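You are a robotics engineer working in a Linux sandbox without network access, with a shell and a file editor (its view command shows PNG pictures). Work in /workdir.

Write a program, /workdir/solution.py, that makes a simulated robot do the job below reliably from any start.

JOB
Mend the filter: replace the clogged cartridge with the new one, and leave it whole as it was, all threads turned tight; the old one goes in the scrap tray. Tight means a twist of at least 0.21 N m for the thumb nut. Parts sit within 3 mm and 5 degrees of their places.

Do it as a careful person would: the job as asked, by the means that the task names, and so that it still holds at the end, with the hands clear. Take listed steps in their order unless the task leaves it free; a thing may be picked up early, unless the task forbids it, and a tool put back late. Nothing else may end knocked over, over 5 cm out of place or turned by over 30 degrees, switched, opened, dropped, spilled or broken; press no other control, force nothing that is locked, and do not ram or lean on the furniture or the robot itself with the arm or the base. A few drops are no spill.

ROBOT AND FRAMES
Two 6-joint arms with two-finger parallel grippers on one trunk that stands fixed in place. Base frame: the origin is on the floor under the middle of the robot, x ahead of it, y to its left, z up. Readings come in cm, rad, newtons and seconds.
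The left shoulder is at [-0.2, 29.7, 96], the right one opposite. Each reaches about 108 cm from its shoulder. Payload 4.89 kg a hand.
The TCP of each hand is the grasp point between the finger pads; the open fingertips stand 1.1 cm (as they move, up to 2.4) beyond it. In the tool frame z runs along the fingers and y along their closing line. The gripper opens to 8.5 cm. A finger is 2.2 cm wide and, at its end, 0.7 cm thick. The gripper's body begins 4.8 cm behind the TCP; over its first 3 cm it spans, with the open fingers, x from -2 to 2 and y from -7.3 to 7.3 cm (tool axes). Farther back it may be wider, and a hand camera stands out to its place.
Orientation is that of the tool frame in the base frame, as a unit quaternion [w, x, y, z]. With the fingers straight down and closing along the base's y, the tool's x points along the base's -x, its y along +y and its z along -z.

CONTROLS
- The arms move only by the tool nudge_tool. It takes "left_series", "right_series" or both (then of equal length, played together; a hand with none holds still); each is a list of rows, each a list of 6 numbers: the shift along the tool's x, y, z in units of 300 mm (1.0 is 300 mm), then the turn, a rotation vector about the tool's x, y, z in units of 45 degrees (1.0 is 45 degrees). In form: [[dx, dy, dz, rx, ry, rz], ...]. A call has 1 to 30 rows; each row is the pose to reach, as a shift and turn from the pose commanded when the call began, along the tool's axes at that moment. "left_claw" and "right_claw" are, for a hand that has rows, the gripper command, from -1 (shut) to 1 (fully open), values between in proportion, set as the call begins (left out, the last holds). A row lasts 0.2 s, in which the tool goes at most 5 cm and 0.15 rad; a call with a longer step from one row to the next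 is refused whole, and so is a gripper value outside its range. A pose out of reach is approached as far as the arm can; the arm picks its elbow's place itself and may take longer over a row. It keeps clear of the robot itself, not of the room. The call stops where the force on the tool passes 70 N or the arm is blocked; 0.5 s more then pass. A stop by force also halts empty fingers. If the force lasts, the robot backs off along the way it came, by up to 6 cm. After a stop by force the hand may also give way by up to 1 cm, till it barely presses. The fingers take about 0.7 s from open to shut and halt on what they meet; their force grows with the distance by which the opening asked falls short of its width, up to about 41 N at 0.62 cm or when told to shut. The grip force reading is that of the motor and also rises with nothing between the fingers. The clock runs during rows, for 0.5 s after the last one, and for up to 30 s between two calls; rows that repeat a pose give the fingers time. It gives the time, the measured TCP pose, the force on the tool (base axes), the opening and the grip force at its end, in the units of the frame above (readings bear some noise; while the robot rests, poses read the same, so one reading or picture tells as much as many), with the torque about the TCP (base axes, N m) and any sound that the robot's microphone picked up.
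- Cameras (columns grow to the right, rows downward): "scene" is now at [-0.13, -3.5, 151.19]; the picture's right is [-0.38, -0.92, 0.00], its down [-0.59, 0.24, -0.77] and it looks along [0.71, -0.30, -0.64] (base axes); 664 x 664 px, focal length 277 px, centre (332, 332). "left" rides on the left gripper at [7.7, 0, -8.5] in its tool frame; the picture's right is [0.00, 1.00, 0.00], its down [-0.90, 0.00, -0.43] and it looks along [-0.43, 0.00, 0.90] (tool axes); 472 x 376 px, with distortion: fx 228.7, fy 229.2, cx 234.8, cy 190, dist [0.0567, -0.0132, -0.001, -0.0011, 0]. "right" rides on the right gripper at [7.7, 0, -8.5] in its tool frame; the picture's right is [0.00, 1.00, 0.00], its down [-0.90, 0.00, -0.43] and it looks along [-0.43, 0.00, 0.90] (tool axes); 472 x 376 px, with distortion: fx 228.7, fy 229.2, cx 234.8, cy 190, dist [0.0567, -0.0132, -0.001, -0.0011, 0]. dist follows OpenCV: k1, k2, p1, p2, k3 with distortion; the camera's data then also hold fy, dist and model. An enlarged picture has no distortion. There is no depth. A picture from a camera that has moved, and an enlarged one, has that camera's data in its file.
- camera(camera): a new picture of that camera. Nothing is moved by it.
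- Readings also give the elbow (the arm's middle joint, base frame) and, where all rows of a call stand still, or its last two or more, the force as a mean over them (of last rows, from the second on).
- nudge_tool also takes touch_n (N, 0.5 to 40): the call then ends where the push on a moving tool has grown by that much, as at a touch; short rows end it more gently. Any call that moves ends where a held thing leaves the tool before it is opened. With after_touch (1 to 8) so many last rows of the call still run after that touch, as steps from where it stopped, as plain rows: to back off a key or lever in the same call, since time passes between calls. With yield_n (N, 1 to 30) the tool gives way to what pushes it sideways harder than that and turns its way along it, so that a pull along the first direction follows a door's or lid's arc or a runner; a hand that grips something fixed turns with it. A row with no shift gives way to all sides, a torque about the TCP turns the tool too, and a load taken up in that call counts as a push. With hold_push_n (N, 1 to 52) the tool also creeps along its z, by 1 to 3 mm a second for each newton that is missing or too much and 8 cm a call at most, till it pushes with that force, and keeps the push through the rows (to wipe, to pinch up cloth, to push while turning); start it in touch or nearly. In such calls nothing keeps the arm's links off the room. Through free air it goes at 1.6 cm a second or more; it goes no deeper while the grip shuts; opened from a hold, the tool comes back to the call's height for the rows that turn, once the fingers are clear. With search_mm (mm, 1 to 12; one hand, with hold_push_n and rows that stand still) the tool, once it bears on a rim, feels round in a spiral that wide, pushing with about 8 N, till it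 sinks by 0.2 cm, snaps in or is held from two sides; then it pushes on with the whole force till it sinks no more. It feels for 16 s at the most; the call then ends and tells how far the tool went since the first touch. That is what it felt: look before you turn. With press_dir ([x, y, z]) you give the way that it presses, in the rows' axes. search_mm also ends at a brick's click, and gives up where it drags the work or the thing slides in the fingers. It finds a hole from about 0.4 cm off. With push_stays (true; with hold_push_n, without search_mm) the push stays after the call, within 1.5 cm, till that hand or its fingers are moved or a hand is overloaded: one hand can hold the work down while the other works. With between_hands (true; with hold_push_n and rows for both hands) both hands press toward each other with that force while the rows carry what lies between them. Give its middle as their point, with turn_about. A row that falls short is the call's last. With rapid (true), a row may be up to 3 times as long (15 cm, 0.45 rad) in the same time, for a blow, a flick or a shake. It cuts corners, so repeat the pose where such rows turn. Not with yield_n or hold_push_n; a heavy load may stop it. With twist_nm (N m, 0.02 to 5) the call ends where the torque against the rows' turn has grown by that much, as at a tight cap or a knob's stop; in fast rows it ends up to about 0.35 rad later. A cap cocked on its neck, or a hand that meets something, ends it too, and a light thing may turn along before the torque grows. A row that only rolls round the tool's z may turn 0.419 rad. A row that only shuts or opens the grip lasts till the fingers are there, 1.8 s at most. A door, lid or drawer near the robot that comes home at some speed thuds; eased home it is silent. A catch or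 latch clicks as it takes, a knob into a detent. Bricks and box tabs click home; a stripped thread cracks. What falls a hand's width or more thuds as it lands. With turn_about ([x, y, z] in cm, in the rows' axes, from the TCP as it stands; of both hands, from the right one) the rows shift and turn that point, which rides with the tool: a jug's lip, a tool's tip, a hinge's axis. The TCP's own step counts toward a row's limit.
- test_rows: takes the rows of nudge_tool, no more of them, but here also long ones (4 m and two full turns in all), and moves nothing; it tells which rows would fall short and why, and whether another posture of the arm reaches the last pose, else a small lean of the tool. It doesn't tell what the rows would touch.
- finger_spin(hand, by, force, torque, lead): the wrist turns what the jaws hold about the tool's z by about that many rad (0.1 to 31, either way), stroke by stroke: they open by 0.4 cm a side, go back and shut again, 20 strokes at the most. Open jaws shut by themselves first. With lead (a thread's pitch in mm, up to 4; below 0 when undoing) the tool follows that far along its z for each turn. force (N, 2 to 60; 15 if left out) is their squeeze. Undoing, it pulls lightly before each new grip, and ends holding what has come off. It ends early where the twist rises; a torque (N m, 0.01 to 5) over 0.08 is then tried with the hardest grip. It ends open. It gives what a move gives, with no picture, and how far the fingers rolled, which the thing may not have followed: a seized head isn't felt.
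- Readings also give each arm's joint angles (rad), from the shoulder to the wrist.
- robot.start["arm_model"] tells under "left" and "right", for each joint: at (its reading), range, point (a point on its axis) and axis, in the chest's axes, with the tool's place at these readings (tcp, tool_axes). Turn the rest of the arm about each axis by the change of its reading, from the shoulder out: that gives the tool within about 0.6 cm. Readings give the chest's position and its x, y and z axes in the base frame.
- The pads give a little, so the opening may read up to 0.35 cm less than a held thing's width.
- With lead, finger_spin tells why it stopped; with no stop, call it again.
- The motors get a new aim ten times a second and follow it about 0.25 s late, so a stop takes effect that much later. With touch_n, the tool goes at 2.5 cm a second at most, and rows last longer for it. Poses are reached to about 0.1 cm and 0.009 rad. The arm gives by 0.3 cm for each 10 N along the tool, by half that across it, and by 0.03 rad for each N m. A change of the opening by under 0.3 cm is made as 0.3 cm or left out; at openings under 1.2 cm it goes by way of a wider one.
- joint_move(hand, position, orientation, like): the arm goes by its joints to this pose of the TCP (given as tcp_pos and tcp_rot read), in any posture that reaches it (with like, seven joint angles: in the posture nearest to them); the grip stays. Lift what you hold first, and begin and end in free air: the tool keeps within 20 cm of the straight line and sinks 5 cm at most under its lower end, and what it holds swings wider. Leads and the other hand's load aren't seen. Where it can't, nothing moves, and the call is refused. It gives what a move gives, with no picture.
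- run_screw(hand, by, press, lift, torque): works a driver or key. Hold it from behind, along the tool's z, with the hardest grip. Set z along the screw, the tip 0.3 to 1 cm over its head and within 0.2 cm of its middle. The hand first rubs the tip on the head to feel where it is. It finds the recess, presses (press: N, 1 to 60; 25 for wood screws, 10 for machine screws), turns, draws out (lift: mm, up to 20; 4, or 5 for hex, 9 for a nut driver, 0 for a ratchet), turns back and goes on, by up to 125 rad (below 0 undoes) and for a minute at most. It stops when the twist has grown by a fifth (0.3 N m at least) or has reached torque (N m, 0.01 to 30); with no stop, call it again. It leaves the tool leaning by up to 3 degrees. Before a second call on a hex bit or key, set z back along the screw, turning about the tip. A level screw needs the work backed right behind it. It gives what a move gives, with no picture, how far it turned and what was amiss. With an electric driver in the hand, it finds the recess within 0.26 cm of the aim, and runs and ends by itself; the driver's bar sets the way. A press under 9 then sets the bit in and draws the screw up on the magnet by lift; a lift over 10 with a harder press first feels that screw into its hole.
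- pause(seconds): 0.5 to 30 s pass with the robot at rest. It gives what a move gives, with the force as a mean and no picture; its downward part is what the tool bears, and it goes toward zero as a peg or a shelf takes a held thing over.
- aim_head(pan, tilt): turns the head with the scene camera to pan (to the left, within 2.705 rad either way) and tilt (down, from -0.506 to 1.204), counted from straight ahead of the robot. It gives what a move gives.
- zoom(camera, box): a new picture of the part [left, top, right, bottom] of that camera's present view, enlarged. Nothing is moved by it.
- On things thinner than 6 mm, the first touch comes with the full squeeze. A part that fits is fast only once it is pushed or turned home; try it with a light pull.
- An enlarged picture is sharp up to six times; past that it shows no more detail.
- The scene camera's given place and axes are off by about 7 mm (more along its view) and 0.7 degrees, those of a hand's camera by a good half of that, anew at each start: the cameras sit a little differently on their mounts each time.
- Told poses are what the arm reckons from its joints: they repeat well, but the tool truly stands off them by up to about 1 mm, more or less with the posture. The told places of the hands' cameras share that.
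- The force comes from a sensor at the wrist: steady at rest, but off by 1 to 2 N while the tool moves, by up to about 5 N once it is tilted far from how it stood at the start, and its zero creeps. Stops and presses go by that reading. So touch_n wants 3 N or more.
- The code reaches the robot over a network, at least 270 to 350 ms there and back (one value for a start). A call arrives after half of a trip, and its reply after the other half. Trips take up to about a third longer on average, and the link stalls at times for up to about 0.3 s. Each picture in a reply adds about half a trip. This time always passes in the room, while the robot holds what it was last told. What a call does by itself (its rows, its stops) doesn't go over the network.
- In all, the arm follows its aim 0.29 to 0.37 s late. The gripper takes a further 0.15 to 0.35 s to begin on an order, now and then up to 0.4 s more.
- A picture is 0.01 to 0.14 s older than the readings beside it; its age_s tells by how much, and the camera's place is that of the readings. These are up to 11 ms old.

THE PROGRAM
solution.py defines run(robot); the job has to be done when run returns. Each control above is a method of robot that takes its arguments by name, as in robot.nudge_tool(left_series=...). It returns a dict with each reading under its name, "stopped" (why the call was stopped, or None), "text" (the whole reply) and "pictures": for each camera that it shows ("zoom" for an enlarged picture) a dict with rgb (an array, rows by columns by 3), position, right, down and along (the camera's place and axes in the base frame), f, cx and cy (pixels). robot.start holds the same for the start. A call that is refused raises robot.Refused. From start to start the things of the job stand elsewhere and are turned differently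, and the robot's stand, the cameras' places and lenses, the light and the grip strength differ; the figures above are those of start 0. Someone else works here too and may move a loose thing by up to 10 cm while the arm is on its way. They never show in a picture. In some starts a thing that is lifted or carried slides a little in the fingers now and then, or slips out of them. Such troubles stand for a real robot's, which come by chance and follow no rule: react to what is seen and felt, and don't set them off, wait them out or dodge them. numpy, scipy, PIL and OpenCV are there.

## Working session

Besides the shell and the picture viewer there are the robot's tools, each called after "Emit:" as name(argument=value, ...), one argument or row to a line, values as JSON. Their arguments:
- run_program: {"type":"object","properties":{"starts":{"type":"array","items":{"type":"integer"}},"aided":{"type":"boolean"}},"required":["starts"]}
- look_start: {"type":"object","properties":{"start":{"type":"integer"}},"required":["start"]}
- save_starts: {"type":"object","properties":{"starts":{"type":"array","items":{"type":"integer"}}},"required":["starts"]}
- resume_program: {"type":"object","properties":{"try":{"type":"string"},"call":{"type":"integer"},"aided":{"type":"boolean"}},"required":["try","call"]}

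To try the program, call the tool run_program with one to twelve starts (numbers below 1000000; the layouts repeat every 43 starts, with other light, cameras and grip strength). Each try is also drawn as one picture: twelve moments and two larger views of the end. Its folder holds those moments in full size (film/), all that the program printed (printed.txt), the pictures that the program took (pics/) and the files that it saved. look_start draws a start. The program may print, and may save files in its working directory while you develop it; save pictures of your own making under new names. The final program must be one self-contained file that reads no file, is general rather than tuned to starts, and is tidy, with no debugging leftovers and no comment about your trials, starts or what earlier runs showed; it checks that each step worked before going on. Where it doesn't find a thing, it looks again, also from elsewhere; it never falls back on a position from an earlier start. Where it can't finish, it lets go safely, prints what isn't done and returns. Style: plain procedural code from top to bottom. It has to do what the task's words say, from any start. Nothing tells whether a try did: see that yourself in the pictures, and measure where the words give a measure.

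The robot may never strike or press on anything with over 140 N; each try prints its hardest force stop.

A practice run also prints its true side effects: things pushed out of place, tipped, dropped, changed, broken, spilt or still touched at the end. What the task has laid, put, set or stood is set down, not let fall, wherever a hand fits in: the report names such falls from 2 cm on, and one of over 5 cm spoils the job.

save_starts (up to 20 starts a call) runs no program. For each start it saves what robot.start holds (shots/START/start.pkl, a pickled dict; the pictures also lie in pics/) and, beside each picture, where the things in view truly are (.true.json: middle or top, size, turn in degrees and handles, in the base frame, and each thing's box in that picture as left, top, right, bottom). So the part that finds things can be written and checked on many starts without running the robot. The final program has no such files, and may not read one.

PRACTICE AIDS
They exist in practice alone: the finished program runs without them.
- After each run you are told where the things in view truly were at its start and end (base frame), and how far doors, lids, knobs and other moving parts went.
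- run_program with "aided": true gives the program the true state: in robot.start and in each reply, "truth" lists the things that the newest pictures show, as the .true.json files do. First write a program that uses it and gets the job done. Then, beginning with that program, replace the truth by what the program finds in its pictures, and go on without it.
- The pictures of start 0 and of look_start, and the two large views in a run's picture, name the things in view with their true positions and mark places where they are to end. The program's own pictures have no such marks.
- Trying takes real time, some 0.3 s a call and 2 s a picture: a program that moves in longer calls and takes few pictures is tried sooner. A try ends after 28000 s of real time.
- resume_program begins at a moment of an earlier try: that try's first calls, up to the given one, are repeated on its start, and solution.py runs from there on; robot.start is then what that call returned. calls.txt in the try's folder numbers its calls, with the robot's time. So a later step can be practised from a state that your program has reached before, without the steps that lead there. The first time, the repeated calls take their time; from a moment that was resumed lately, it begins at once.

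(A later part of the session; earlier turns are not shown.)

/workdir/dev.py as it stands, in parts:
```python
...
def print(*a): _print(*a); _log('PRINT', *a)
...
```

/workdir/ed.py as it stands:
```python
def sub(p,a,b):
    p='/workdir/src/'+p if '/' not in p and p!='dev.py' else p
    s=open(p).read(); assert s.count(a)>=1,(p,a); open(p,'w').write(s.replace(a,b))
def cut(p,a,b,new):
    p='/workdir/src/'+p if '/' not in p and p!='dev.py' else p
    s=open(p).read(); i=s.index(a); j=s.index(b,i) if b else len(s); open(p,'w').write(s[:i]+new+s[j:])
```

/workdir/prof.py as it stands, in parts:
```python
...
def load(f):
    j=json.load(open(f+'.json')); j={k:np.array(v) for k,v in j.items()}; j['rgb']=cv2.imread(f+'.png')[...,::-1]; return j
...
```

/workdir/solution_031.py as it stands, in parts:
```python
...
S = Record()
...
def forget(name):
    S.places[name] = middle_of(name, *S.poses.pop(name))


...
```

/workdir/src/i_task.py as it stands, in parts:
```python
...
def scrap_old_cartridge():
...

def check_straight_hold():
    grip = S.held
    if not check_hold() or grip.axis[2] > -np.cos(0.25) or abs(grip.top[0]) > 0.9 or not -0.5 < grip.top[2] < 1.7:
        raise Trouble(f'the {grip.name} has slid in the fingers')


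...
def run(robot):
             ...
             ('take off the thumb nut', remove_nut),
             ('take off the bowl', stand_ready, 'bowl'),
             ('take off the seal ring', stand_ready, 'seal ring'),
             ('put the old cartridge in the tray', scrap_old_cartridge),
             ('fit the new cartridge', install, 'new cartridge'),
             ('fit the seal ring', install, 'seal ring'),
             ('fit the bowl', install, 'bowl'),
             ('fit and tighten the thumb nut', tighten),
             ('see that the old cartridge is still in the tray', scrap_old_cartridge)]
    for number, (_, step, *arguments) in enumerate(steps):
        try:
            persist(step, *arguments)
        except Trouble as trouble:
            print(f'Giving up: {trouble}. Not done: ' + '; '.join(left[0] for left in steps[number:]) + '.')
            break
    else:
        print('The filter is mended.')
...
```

Emit:
run_program(
  starts=[200,201,202,203,204,205,206,207,208,209,210,211],
)

```text
start 200: the program ran to its end; ended at 760 s after 341 calls; force stops 0; side effects: none; picture: runs/031_start200/film.png
truly, at the start (base frame, cm): filter base middle [82.8, -18.9, 81.7], turned -52.0 degrees; new cartridge middle [74.3, -51.3, 76.3], turned 128.0 degrees; filter bowl middle [82.8, -18.9, 83.0], turned -52.0 degrees; thumb nut middle [82.8, -18.9, 89.0], turned -52.0 degrees; clogged cartridge middle [82.8, -18.9, 81.3], turned -52.0 degrees; scrap tray top [90.0, 13.1, 74.4], turned -100.0 degrees
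truly, at the end (base frame, cm): filter base middle [82.8, -18.9, 81.7], turned -52.0 degrees; new cartridge middle [82.7, -18.8, 81.3], turned 15.0 degrees; filter bowl middle [82.7, -18.9, 83.0], turned -52.0 degrees; thumb nut middle [82.8, -18.9, 89.0], turned -174.0 degrees; clogged cartridge middle [90.4, 13.3, 77.7], turned -32.0 degrees; scrap tray top [90.0, 13.1, 74.4], turned -100.0 degrees; cartridge board middle [85.8, -48.4, 75.0], turned -62.0 degrees; spares carton middle [107.8, -17.8, 118.5], turned -94.0 degrees
Trouble: the old cartridge slipped out of the fingers; trying again.
The thumb nut is tight at 0.30 N m.
The filter is mended.

start 201: the program ran to its end; ended at 636 s after 285 calls; force stops 0; side effects: none; picture: runs/031_start201/film.png
truly, at the start (base frame, cm): filter base middle [78.1, -39.8, 81.7], turned -50.0 degrees; new cartridge middle [74.4, -64.3, 78.5], turned 83.0 degrees; seal ring middle [78.1, -39.8, 85.3], turned -50.0 degrees; filter bowl middle [78.1, -39.8, 83.0], turned -50.0 degrees; thumb nut middle [78.1, -39.8, 89.0], turned -50.0 degrees; clogged cartridge middle [78.1, -39.8, 81.3], turned -50.0 degrees; scrap tray top [80.1, -3.9, 74.4], turned -105.0 degrees; scrap tray middle [80.1, -3.9, 75.7], turned -105.0 degrees
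truly, at the end (base frame, cm): filter base middle [78.0, -39.8, 81.7], turned -50.0 degrees; new cartridge middle [78.0, -39.8, 81.3], turned 112.0 degrees; seal ring middle [78.0, -39.8, 85.3], turned -20.0 degrees; filter bowl middle [78.0, -39.8, 83.0], turned -36.0 degrees; thumb nut middle [78.0, -39.8, 89.0], turned -131.0 degrees; clogged cartridge middle [80.2, -4.0, 77.7], turned -20.0 degrees; scrap tray top [80.1, -3.9, 74.4], turned -105.0 degrees; cartridge board middle [79.8, -62.6, 75.0], turned -102.0 degrees
The thumb nut is tight at 0.33 N m.
The filter is mended.

start 202: the program ran to its end; ended at 643 s after 281 calls; force stops 0; side effects: none; picture: runs/031_start202/film.png
truly, at the start (base frame, cm): filter base middle [86.3, -25.5, 81.7], turned -99.0 degrees; new cartridge middle [91.6, -54.1, 78.5], turned -37.0 degrees; seal ring middle [86.3, -25.5, 85.3], turned -99.0 degrees; filter bowl middle [86.3, -25.5, 83.0], turned -99.0 degrees; thumb nut middle [86.3, -25.5, 89.0], turned -99.0 degrees; clogged cartridge middle [86.3, -25.5, 81.3], turned -99.0 degrees; scrap tray top [92.6, 10.2, 74.4], turned -113.0 degrees
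truly, at the end (base frame, cm): filter base middle [86.3, -25.5, 81.7], turned -98.0 degrees; new cartridge middle [86.3, -25.4, 81.3], turned -22.0 degrees; filter bowl middle [86.3, -25.5, 83.0], turned -99.0 degrees; thumb nut middle [86.3, -25.5, 89.0], turned 158.0 degrees; clogged cartridge middle [93.0, 10.4, 77.7], turned -69.0 degrees; scrap tray top [92.6, 10.2, 74.4], turned -113.0 degrees; cartridge board middle [88.1, -56.1, 75.0], turned -73.0 degrees
The thumb nut is tight at 0.32 N m.
The filter is mended.

start 203: the program ran to its end; ended at 635 s after 289 calls; force stops 0; side effects: none; picture: runs/031_start203/film.png
truly, at the start (base frame, cm): filter base middle [90.2, -31.4, 81.7], turned -68.0 degrees; new cartridge middle [88.1, -46.4, 78.5], turned -152.0 degrees; seal ring middle [90.2, -31.4, 85.3], turned -68.0 degrees; filter bowl middle [90.2, -31.4, 83.0], turned -68.0 degrees; thumb nut middle [90.2, -31.4, 89.0], turned -68.0 degrees; clogged cartridge middle [90.2, -31.4, 81.3], turned -68.0 degrees; scrap tray top [90.4, 15.5, 74.4], turned -107.0 degrees
truly, at the end (base frame, cm): filter base middle [90.2, -31.4, 81.7], turned -69.0 degrees; new cartridge middle [90.2, -31.5, 81.3], turned -137.0 degrees; seal ring middle [90.2, -31.3, 85.3], turned -69.0 degrees; filter bowl middle [90.2, -31.4, 83.0], turned -69.0 degrees; thumb nut middle [90.2, -31.4, 89.0], turned -169.0 degrees; clogged cartridge middle [91.0, 15.8, 77.7], turned -39.0 degrees; scrap tray top [90.4, 15.5, 74.4], turned -107.0 degrees; cartridge board middle [90.8, -48.6, 75.0], turned -81.0 degrees
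The thumb nut is tight at 0.28 N m.
The filter is mended.

start 204: the program ran to its end; ended at 690 s after 309 calls; force stops 0; side effects: none; picture: runs/031_start204/film.png
truly, at the start (base frame, cm): filter base middle [82.2, -27.6, 81.7], turned -53.0 degrees; new cartridge middle [90.4, -53.3, 76.3], turned -75.0 degrees; seal ring middle [82.2, -27.6, 85.3], turned -53.0 degrees; filter bowl middle [82.2, -27.6, 83.0], turned -53.0 degrees; thumb nut middle [82.2, -27.6, 89.0], turned -53.0 degrees; clogged cartridge middle [82.2, -27.6, 81.3], turned -53.0 degrees; scrap tray top [83.2, -2.1, 74.4], turned -64.0 degrees; scrap tray middle [83.2, -2.1, 75.7], turned -64.0 degrees
truly, at the end (base frame, cm): filter base middle [82.4, -27.7, 81.7], turned -55.0 degrees; new cartridge middle [82.3, -27.6, 81.3], turned 118.0 degrees; seal ring middle [82.3, -27.6, 85.3], turned 6.0 degrees; filter bowl middle [82.4, -27.6, 83.0], turned -54.0 degrees; thumb nut middle [82.4, -27.7, 89.0], turned -159.0 degrees; clogged cartridge middle [83.3, -2.0, 77.7], turned -38.0 degrees; scrap tray top [83.2, -2.1, 74.4], turned -64.0 degrees; cartridge board middle [82.4, -59.3, 75.0], turned -66.0 degrees; spares carton middle [107.8, -27.8, 118.5], turned -94.0 degrees
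The thumb nut is tight at 0.28 N m.
The filter is mended.

start 205: the program ran to its end; ended at 656 s after 285 calls; force stops 0; side effects: none; picture: runs/031_start205/film.png
truly, at the start (base frame, cm): filter base middle [87.8, -25.4, 81.7], turned -112.0 degrees; new cartridge middle [85.3, -58.2, 78.5], turned -102.0 degrees; seal ring middle [87.8, -25.4, 85.3], turned -112.0 degrees; filter bowl middle [87.8, -25.4, 83.0], turned -112.0 degrees; thumb nut middle [87.8, -25.4, 89.0], turned -112.0 degrees; clogged cartridge middle [87.8, -25.4, 81.3], turned -112.0 degrees; scrap tray top [92.4, 4.9, 74.4], turned -103.0 degrees
truly, at the end (base frame, cm): filter base middle [87.8, -25.4, 81.7], turned -112.0 degrees; new cartridge middle [87.9, -25.4, 81.3], turned -83.0 degrees; seal ring middle [87.8, -25.4, 85.3], turned -110.0 degrees; filter bowl middle [87.8, -25.4, 83.0], turned -112.0 degrees; thumb nut middle [87.8, -25.4, 89.0], turned 143.0 degrees; clogged cartridge middle [92.5, 4.8, 77.7], turned -97.0 degrees; scrap tray top [92.4, 4.9, 74.4], turned -103.0 degrees; cartridge board middle [87.4, -53.2, 75.0], turned -78.0 degrees; spares carton middle [112.8, -27.8, 118.5], turned -94.0 degrees
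The thumb nut is tight at 0.33 N m.
The filter is mended.

start 206: the program ran to its end; ended at 660 s after 297 calls; force stops 0; side effects: none; picture: runs/031_start206/film.png
truly, at the start (base frame, cm): filter base middle [83.5, -18.3, 81.7], turned -55.0 degrees; new cartridge middle [79.1, -41.0, 76.3], turned -105.0 degrees; seal ring middle [83.5, -18.3, 85.3], turned -55.0 degrees; filter bowl middle [83.5, -18.3, 83.0], turned -55.0 degrees; thumb nut middle [83.5, -18.3, 89.0], turned -55.0 degrees; clogged cartridge middle [83.5, -18.3, 81.3], turned -55.0 degrees; scrap tray top [83.8, 12.7, 74.4], turned -85.0 degrees
truly, at the end (base frame, cm): filter base middle [83.4, -18.3, 81.7], turned -55.0 degrees; new cartridge middle [83.5, -18.3, 81.3], turned -68.0 degrees; seal ring middle [83.5, -18.3, 85.3], turned -41.0 degrees; filter bowl middle [83.4, -18.3, 83.0], turned -54.0 degrees; thumb nut middle [83.4, -18.3, 89.0], turned -164.0 degrees; clogged cartridge middle [84.1, 12.6, 77.7], turned -25.0 degrees; scrap tray top [83.8, 12.7, 74.4], turned -85.0 degrees; cartridge board middle [89.8, -43.9, 75.0], turned -102.0 degrees; spares carton middle [107.8, -17.8, 118.5], turned -94.0 degrees
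The thumb nut is tight at 0.31 N m.
The filter is mended.

start 207: the program ran to its end; ended at 993 s after 455 calls; force stops 0; side effects: none; picture: runs/031_start207/film.png
truly, at the start (base frame, cm): filter base middle [81.4, -13.3, 81.7], turned -115.0 degrees; new cartridge middle [87.2, -51.9, 78.5], turned -17.0 degrees; seal ring middle [81.4, -13.3, 85.3], turned -115.0 degrees; filter bowl middle [81.4, -13.3, 83.0], turned -115.0 degrees; thumb nut middle [81.4, -13.3, 89.0], turned -115.0 degrees; clogged cartridge middle [81.4, -13.3, 81.3], turned -115.0 degrees; scrap tray top [87.9, 11.7, 74.4], turned -64.0 degrees; cartridge board middle [84.6, -48.1, 75.0], turned -62.0 degrees
truly, at the end (base frame, cm): filter base middle [81.4, -13.3, 81.7], turned -115.0 degrees; new cartridge middle [81.3, -13.4, 81.3], turned -5.0 degrees; filter bowl middle [81.3, -13.3, 83.0], turned -105.0 degrees; thumb nut middle [81.4, -13.3, 89.0], turned 155.0 degrees; clogged cartridge middle [88.3, 11.8, 77.7], turned -104.0 degrees; scrap tray top [87.9, 11.7, 74.4], turned -64.0 degrees; spares carton middle [107.8, -17.8, 118.5], turned -94.0 degrees; cartridge board middle [84.6, -48.1, 75.0], turned -62.0 degrees
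Trouble: the thumb nut slipped out of the fingers; trying again.
Trouble: the thumb nut slipped out of the fingers; trying again.
Trouble: the bowl slipped out of the fingers; trying again.
Trouble: the thumb nut slipped out of the fingers; trying again.
Trouble: the thumb nut slipped out of the fingers; trying again.
The thumb nut is tight at 0.29 N m.
The filter is mended.

start 208: the program ran to its end; ended at 701 s after 302 calls; force stops 0; side effects: none; picture: runs/031_start208/film.png
truly, at the start (base frame, cm): filter base middle [85.9, -24.1, 81.7], turned -120.0 degrees; new cartridge middle [77.2, -51.0, 76.3], turned -83.0 degrees; seal ring middle [85.9, -24.1, 85.3], turned -120.0 degrees; filter bowl middle [85.9, -24.1, 83.0], turned -120.0 degrees; thumb nut middle [85.9, -24.1, 89.0], turned -120.0 degrees; clogged cartridge middle [85.9, -24.1, 81.3], turned -120.0 degrees; scrap tray top [91.6, 15.8, 74.4], turned -114.0 degrees
truly, at the end (base frame, cm): filter base middle [85.8, -24.1, 81.7], turned -120.0 degrees; new cartridge middle [85.9, -24.1, 81.3], turned 75.0 degrees; seal ring middle [85.9, -24.1, 85.3], turned -119.0 degrees; filter bowl middle [85.8, -24.1, 83.0], turned -75.0 degrees; thumb nut middle [85.8, -24.1, 89.0], turned 137.0 degrees; clogged cartridge middle [92.1, 16.0, 77.7], turned -90.0 degrees; scrap tray top [91.6, 15.8, 74.4], turned -114.0 degrees; cartridge board middle [89.1, -46.2, 75.0], turned -91.0 degrees
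Trouble: the bowl is no longer where it was; trying again.
The thumb nut is tight at 0.34 N m.
The filter is mended.

start 209: the program ran to its end; ended at 666 s after 283 calls; force stops 0; side effects: none; picture: runs/031_start209/film.png
truly, at the start (base frame, cm): filter base middle [80.3, -24.3, 81.7], turned -108.0 degrees; new cartridge middle [82.3, -54.8, 78.5], turned -42.0 degrees; seal ring middle [80.3, -24.3, 85.3], turned -108.0 degrees; filter bowl middle [80.3, -24.3, 83.0], turned -108.0 degrees; thumb nut middle [80.3, -24.3, 89.0], turned -108.0 degrees; clogged cartridge middle [80.3, -24.3, 81.3], turned -108.0 degrees; scrap tray top [79.9, 5.8, 74.4], turned -80.0 degrees; scrap tray middle [79.9, 5.8, 75.7], turned -80.0 degrees
truly, at the end (base frame, cm): filter base middle [80.3, -24.3, 81.7], turned -108.0 degrees; new cartridge middle [80.3, -24.3, 81.3], turned -27.0 degrees; seal ring middle [80.3, -24.3, 85.3], turned 163.0 degrees; filter bowl middle [80.2, -24.3, 83.0], turned -108.0 degrees; thumb nut middle [80.3, -24.3, 89.0], turned 150.0 degrees; clogged cartridge middle [80.1, 5.8, 77.7], turned -78.0 degrees; scrap tray top [79.9, 5.8, 74.4], turned -80.0 degrees; cartridge board middle [79.1, -57.1, 75.0], turned -119.0 degrees
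The thumb nut is tight at 0.31 N m.
The filter is mended.

start 210: the program ran to its end; ended at 682 s after 316 calls; force stops 0; side effects: none; picture: runs/031_start210/film.png
truly, at the start (base frame, cm): filter base middle [81.7, -10.1, 81.7], turned -64.0 degrees; new cartridge middle [85.2, -49.4, 78.5], turned -22.0 degrees; seal ring middle [81.7, -10.1, 85.3], turned -64.0 degrees; filter bowl middle [81.7, -10.1, 83.0], turned -64.0 degrees; thumb nut middle [81.7, -10.1, 89.0], turned -64.0 degrees; clogged cartridge middle [81.7, -10.1, 81.3], turned -64.0 degrees; scrap tray top [80.0, 7.9, 74.4], turned -96.0 degrees; scrap tray middle [80.0, 7.9, 75.7], turned -96.0 degrees
truly, at the end (base frame, cm): filter base middle [81.7, -10.1, 81.7], turned -64.0 degrees; new cartridge middle [81.7, -10.2, 81.3], turned -7.0 degrees; seal ring middle [81.7, -10.2, 85.3], turned -93.0 degrees; filter bowl middle [81.7, -10.2, 83.0], turned -75.0 degrees; thumb nut middle [81.7, -10.1, 89.0], turned -178.0 degrees; clogged cartridge middle [80.2, 7.9, 77.7], turned -13.0 degrees; scrap tray top [80.0, 7.9, 74.4], turned -96.0 degrees; spares carton middle [107.8, -17.8, 118.5], turned -94.0 degrees
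Trouble: the old cartridge slipped out of the fingers; trying again.
The thumb nut is tight at 0.33 N m.
The filter is mended.

start 211: the program ran to its end; ended at 690 s after 322 calls; force stops 0; side effects: none; picture: runs/031_start211/film.png
truly, at the start (base frame, cm): filter base middle [90.4, -39.0, 81.7], turned -91.0 degrees; new cartridge middle [79.8, -57.3, 76.3], turned 105.0 degrees; seal ring middle [90.4, -39.0, 85.3], turned -91.0 degrees; filter bowl middle [90.4, -39.0, 83.0], turned -91.0 degrees; thumb nut middle [90.4, -39.0, 89.0], turned -91.0 degrees; clogged cartridge middle [90.4, -39.0, 81.3], turned -91.0 degrees; scrap tray top [87.6, 0.2, 74.4], turned -81.0 degrees; scrap tray middle [87.6, 0.2, 75.7], turned -81.0 degrees
truly, at the end (base frame, cm): filter base middle [90.4, -39.1, 81.7], turned -91.0 degrees; new cartridge middle [90.4, -39.0, 81.3], turned -122.0 degrees; filter bowl middle [90.4, -39.0, 83.0], turned -92.0 degrees; thumb nut middle [90.4, -39.1, 89.0], turned 169.0 degrees; clogged cartridge middle [86.7, -0.5, 77.7], turned -16.0 degrees; scrap tray top [87.6, 0.2, 74.4], turned -81.0 degrees; cartridge board middle [89.7, -52.8, 75.0], turned -86.0 degrees
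The thumb nut is tight at 0.28 N m.
The filter is mended.
```

```bash
cd /workdir && cp solution.py solution_031.py && grep -c DEV solution.py; ls runs/031_start207 runs/031_start207/film; python -c "
from PIL import Image
print(Image.open('runs/031_start207/film.png').size)"
```

```text
0
runs/031_start207:
calls.txt
film
film.png
pics
printed.txt
solution.py

runs/031_start207/film:
00_0s.png
01_39s.png
02_78s.png
03_118s.png
04_170s.png
05_245s.png
06_309s.png
07_427s.png
08_592s.png
09_733s.png
10_858s.png
11_993s.png
(1280, 1000)
```

View /workdir/runs/031_start207/film.png

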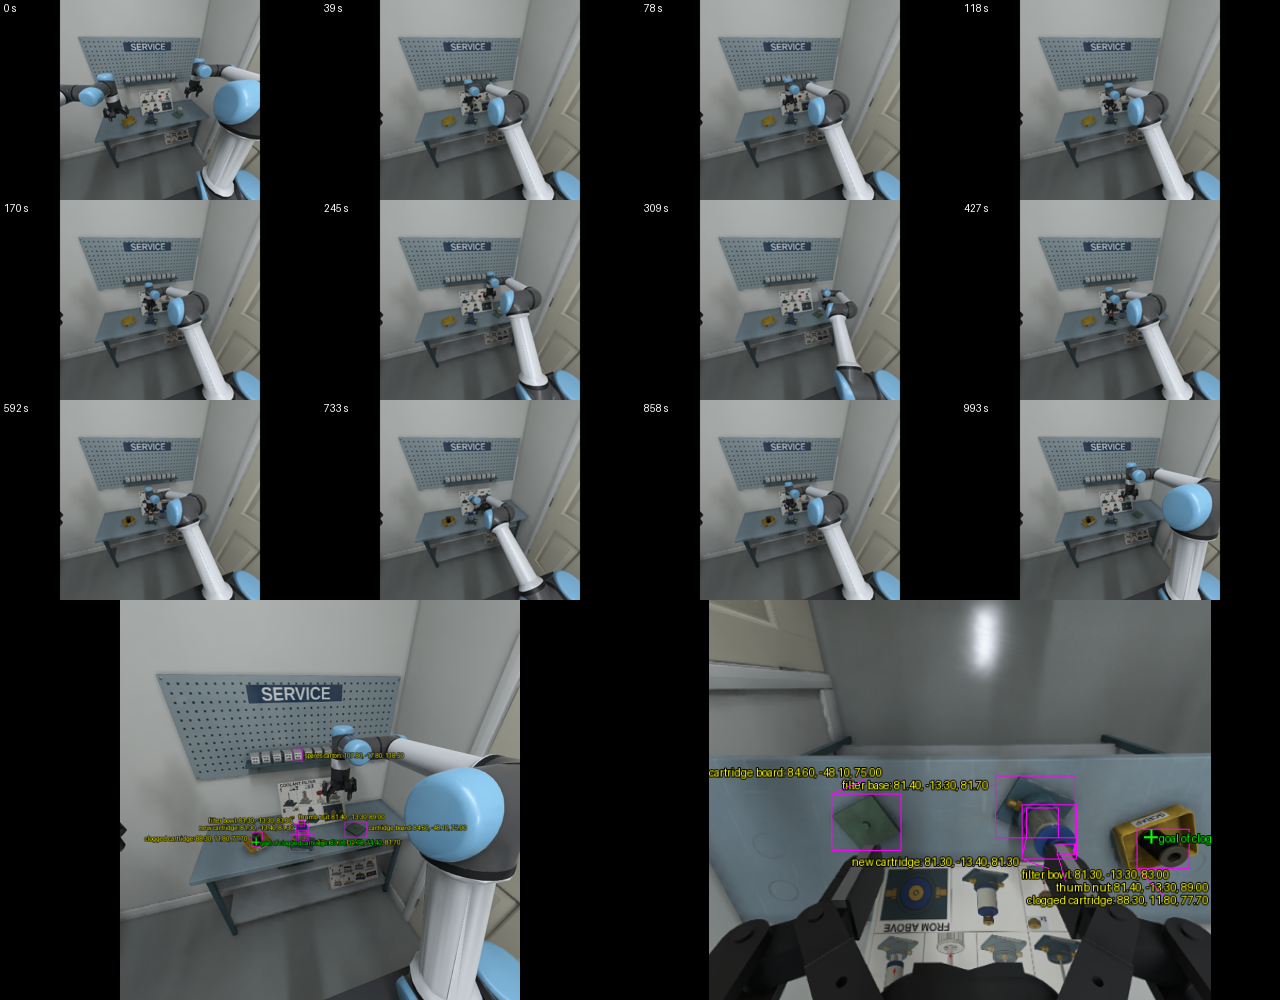

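```bash
cd /workdir && ls runs/031_start207/pics | tail -6; ls runs/031_start207/pics | wc -l; cat > ringchk.py <<'EOF'
# last picture with a large red patch in the middle, and the last picture of the nut on the filter
import sys,glob,cv2,numpy as np
rows=[]
for d in sys.argv[1:]:
    fs=sorted(glob.glob(d+'/pics/*.png')); red=[]
    for f in fs:
        im=cv2.imread(f).astype(float); h,w=im.shape[:2]; c=im[h//5:-h//5,w//4:-w//4]
        if np.mean((c[...,2]>1.9*c[...,1])&(c[...,2]>70))>0.03: red.append(f)
    col=[]
    for f in (red[-1],fs[-1]):
        im=cv2.resize(cv2.imread(f),(400,320),interpolation=cv2.INTER_AREA)
        cv2.putText(im,d[-3:]+' '+f.split('/')[-1][:3]+'/'+fs[-1].split('/')[-1][:3],(5,20),0,.6,(0,255,255),2); col.append(im)
    rows.append(np.vstack(col))
cv2.imwrite('v/a.png',np.hstack(rows))
EOF
python ringchk.py runs/031_start200 runs/031_start202 runs/031_start207 runs/031_start211
```

```text
458_zoom.json
458_zoom.png
460_zoom.json
460_zoom.png
508_zoom.json
508_zoom.png
220
```

View /workdir/v/a.png

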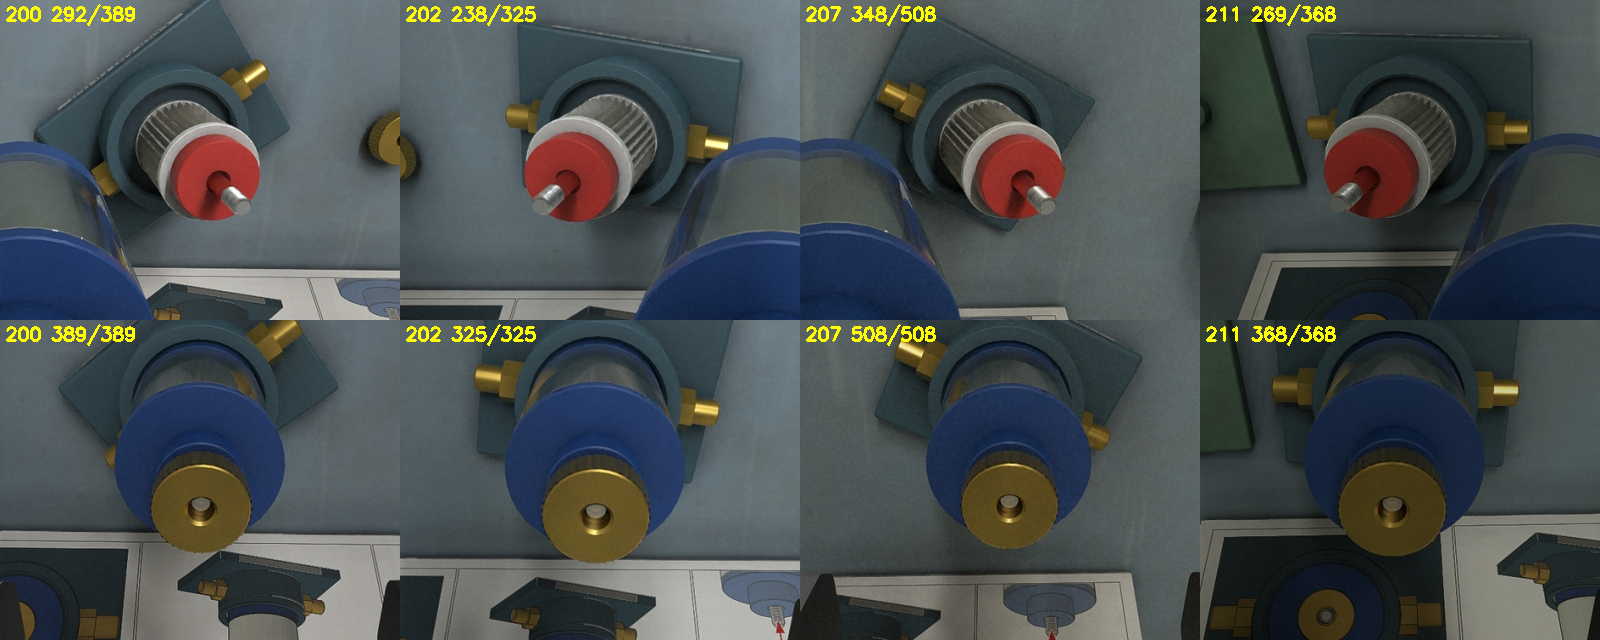

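```bash
cd /workdir && cat > e1.py <<'EOF'
from ed import *
sub('i_task.py','''def check_straight_hold():''','''def check_scrap():
    """Looks afresh whether the old cartridge is in the tray, and puts it back if it isn't."""
    if 'old cartridge' in S.poses:
        forget('old cartridge')
    scrap_old_cartridge()


def check_straight_hold():''')
sub('i_task.py',"still in the tray', scrap_old_cartridge)","still in the tray', check_scrap)")
EOF
python e1.py && sh build.sh dev
```

```text
1834 solution.py
```

Emit:
run_program(
  starts=[207],
  aided=true,
)

```text
start 207: the program ran to its end; ended at 658 s after 293 calls; force stops 0; side effects: none; picture: runs/032_start207/film.png
truly, at the start (base frame, cm): filter base middle [81.4, -13.3, 81.7], turned -115.0 degrees; new cartridge middle [87.2, -51.9, 78.5], turned -17.0 degrees; seal ring middle [81.4, -13.3, 85.3], turned -115.0 degrees; filter bowl middle [81.4, -13.3, 83.0], turned -115.0 degrees; thumb nut middle [81.4, -13.3, 89.0], turned -115.0 degrees; clogged cartridge middle [81.4, -13.3, 81.3], turned -115.0 degrees; scrap tray top [87.9, 11.7, 74.4], turned -64.0 degrees; cartridge board middle [84.6, -48.1, 75.0], turned -62.0 degrees
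truly, at the end (base frame, cm): filter base middle [81.4, -13.3, 81.7], turned -115.0 degrees; new cartridge middle [81.3, -13.3, 81.3], turned -4.0 degrees; filter bowl middle [81.3, -13.4, 83.0], turned -131.0 degrees; thumb nut middle [81.4, -13.3, 89.0], turned 123.0 degrees; clogged cartridge middle [88.2, 11.8, 77.7], turned -104.0 degrees; scrap tray top [87.9, 11.7, 74.4], turned -64.0 degrees; spares carton middle [107.8, -17.8, 118.5], turned -94.0 degrees; cartridge board middle [84.6, -48.1, 75.0], turned -62.0 degrees
The thumb nut is tight at 0.33 N m.
The filter is mended.
```

```bash
cd /workdir && head -3 runs/031_start207/calls.txt | cut -c1-250; grep -n -i 'left the tool\|thud\|stopped' runs/031_start207/calls.txt | cut -c1-220 | head -30; cat runs/031_start207/pics/458_zoom.json | head -c 500; ls runs/031_start207/pics/*.png | sed 's/.*pics.//; s/_zoom.png//' | tr '\n' ' '
```

```text
1 1.7 s nudge_tool
2 3.3 s nudge_tool
3 6.3 s nudge_tool
{"position": [73.68, -13.43, 104.29], "right": [-0.001, 1.0, -0.0016], "down": [0.9047, 0.0016, 0.4259], "along": [0.4259, -0.001, -0.9047], "f": 621.9, "cx": 233.7, "cy": 189.3, "age_s": 0.039}000_left.png 000_right.png 000_scene.png 006 009 011 014 016 019 021 024 027 036 038 041 043 046 048 051 099 105 108 110 112 115 120 126 128 131 133 135 137 139 142 147 153 155 165 170 172 181 184 186 188 192 197 200 210 216 220 230 236 241 249 251 257 262 270 272 274 276 278 280 287 288 290 300 304 310 311 313 322 324 333 335 337 340 342 348 349 351 362 364 375 377 379 381 383 388 392 399 401 403 405 407 413 418 420 422 424 426 432 434 441 447 448 450 458 460 508 
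```

```bash
cd /workdir && cat > sheet.py <<'EOF'
import sys,cv2,json,numpy as np
d=sys.argv[1]; ims=[]
for n in sys.argv[2:]:
    im=cv2.resize(cv2.imread(f'{d}/pics/{n}_zoom.png'),(270,215),interpolation=cv2.INTER_AREA); j=json.load(open(f'{d}/pics/{n}_zoom.json'))
    cv2.putText(im,n+' z%.0f'%(j['position'][2]-74),(5,18),0,.55,(0,255,255),2); ims.append(im)
while len(ims)%6: ims.append(0*ims[0])
cv2.imwrite('v/a.png',np.vstack([np.hstack(ims[i:i+6]) for i in range(0,len(ims),6)]))
EOF
python sheet.py runs/031_start207 099 105 110 120 126 133 135 142 147 153 155 165 362 364 375 379 381 388 392 399 403 405 413 418 422 426 432 434 441 447
```

```text
(no output)
```

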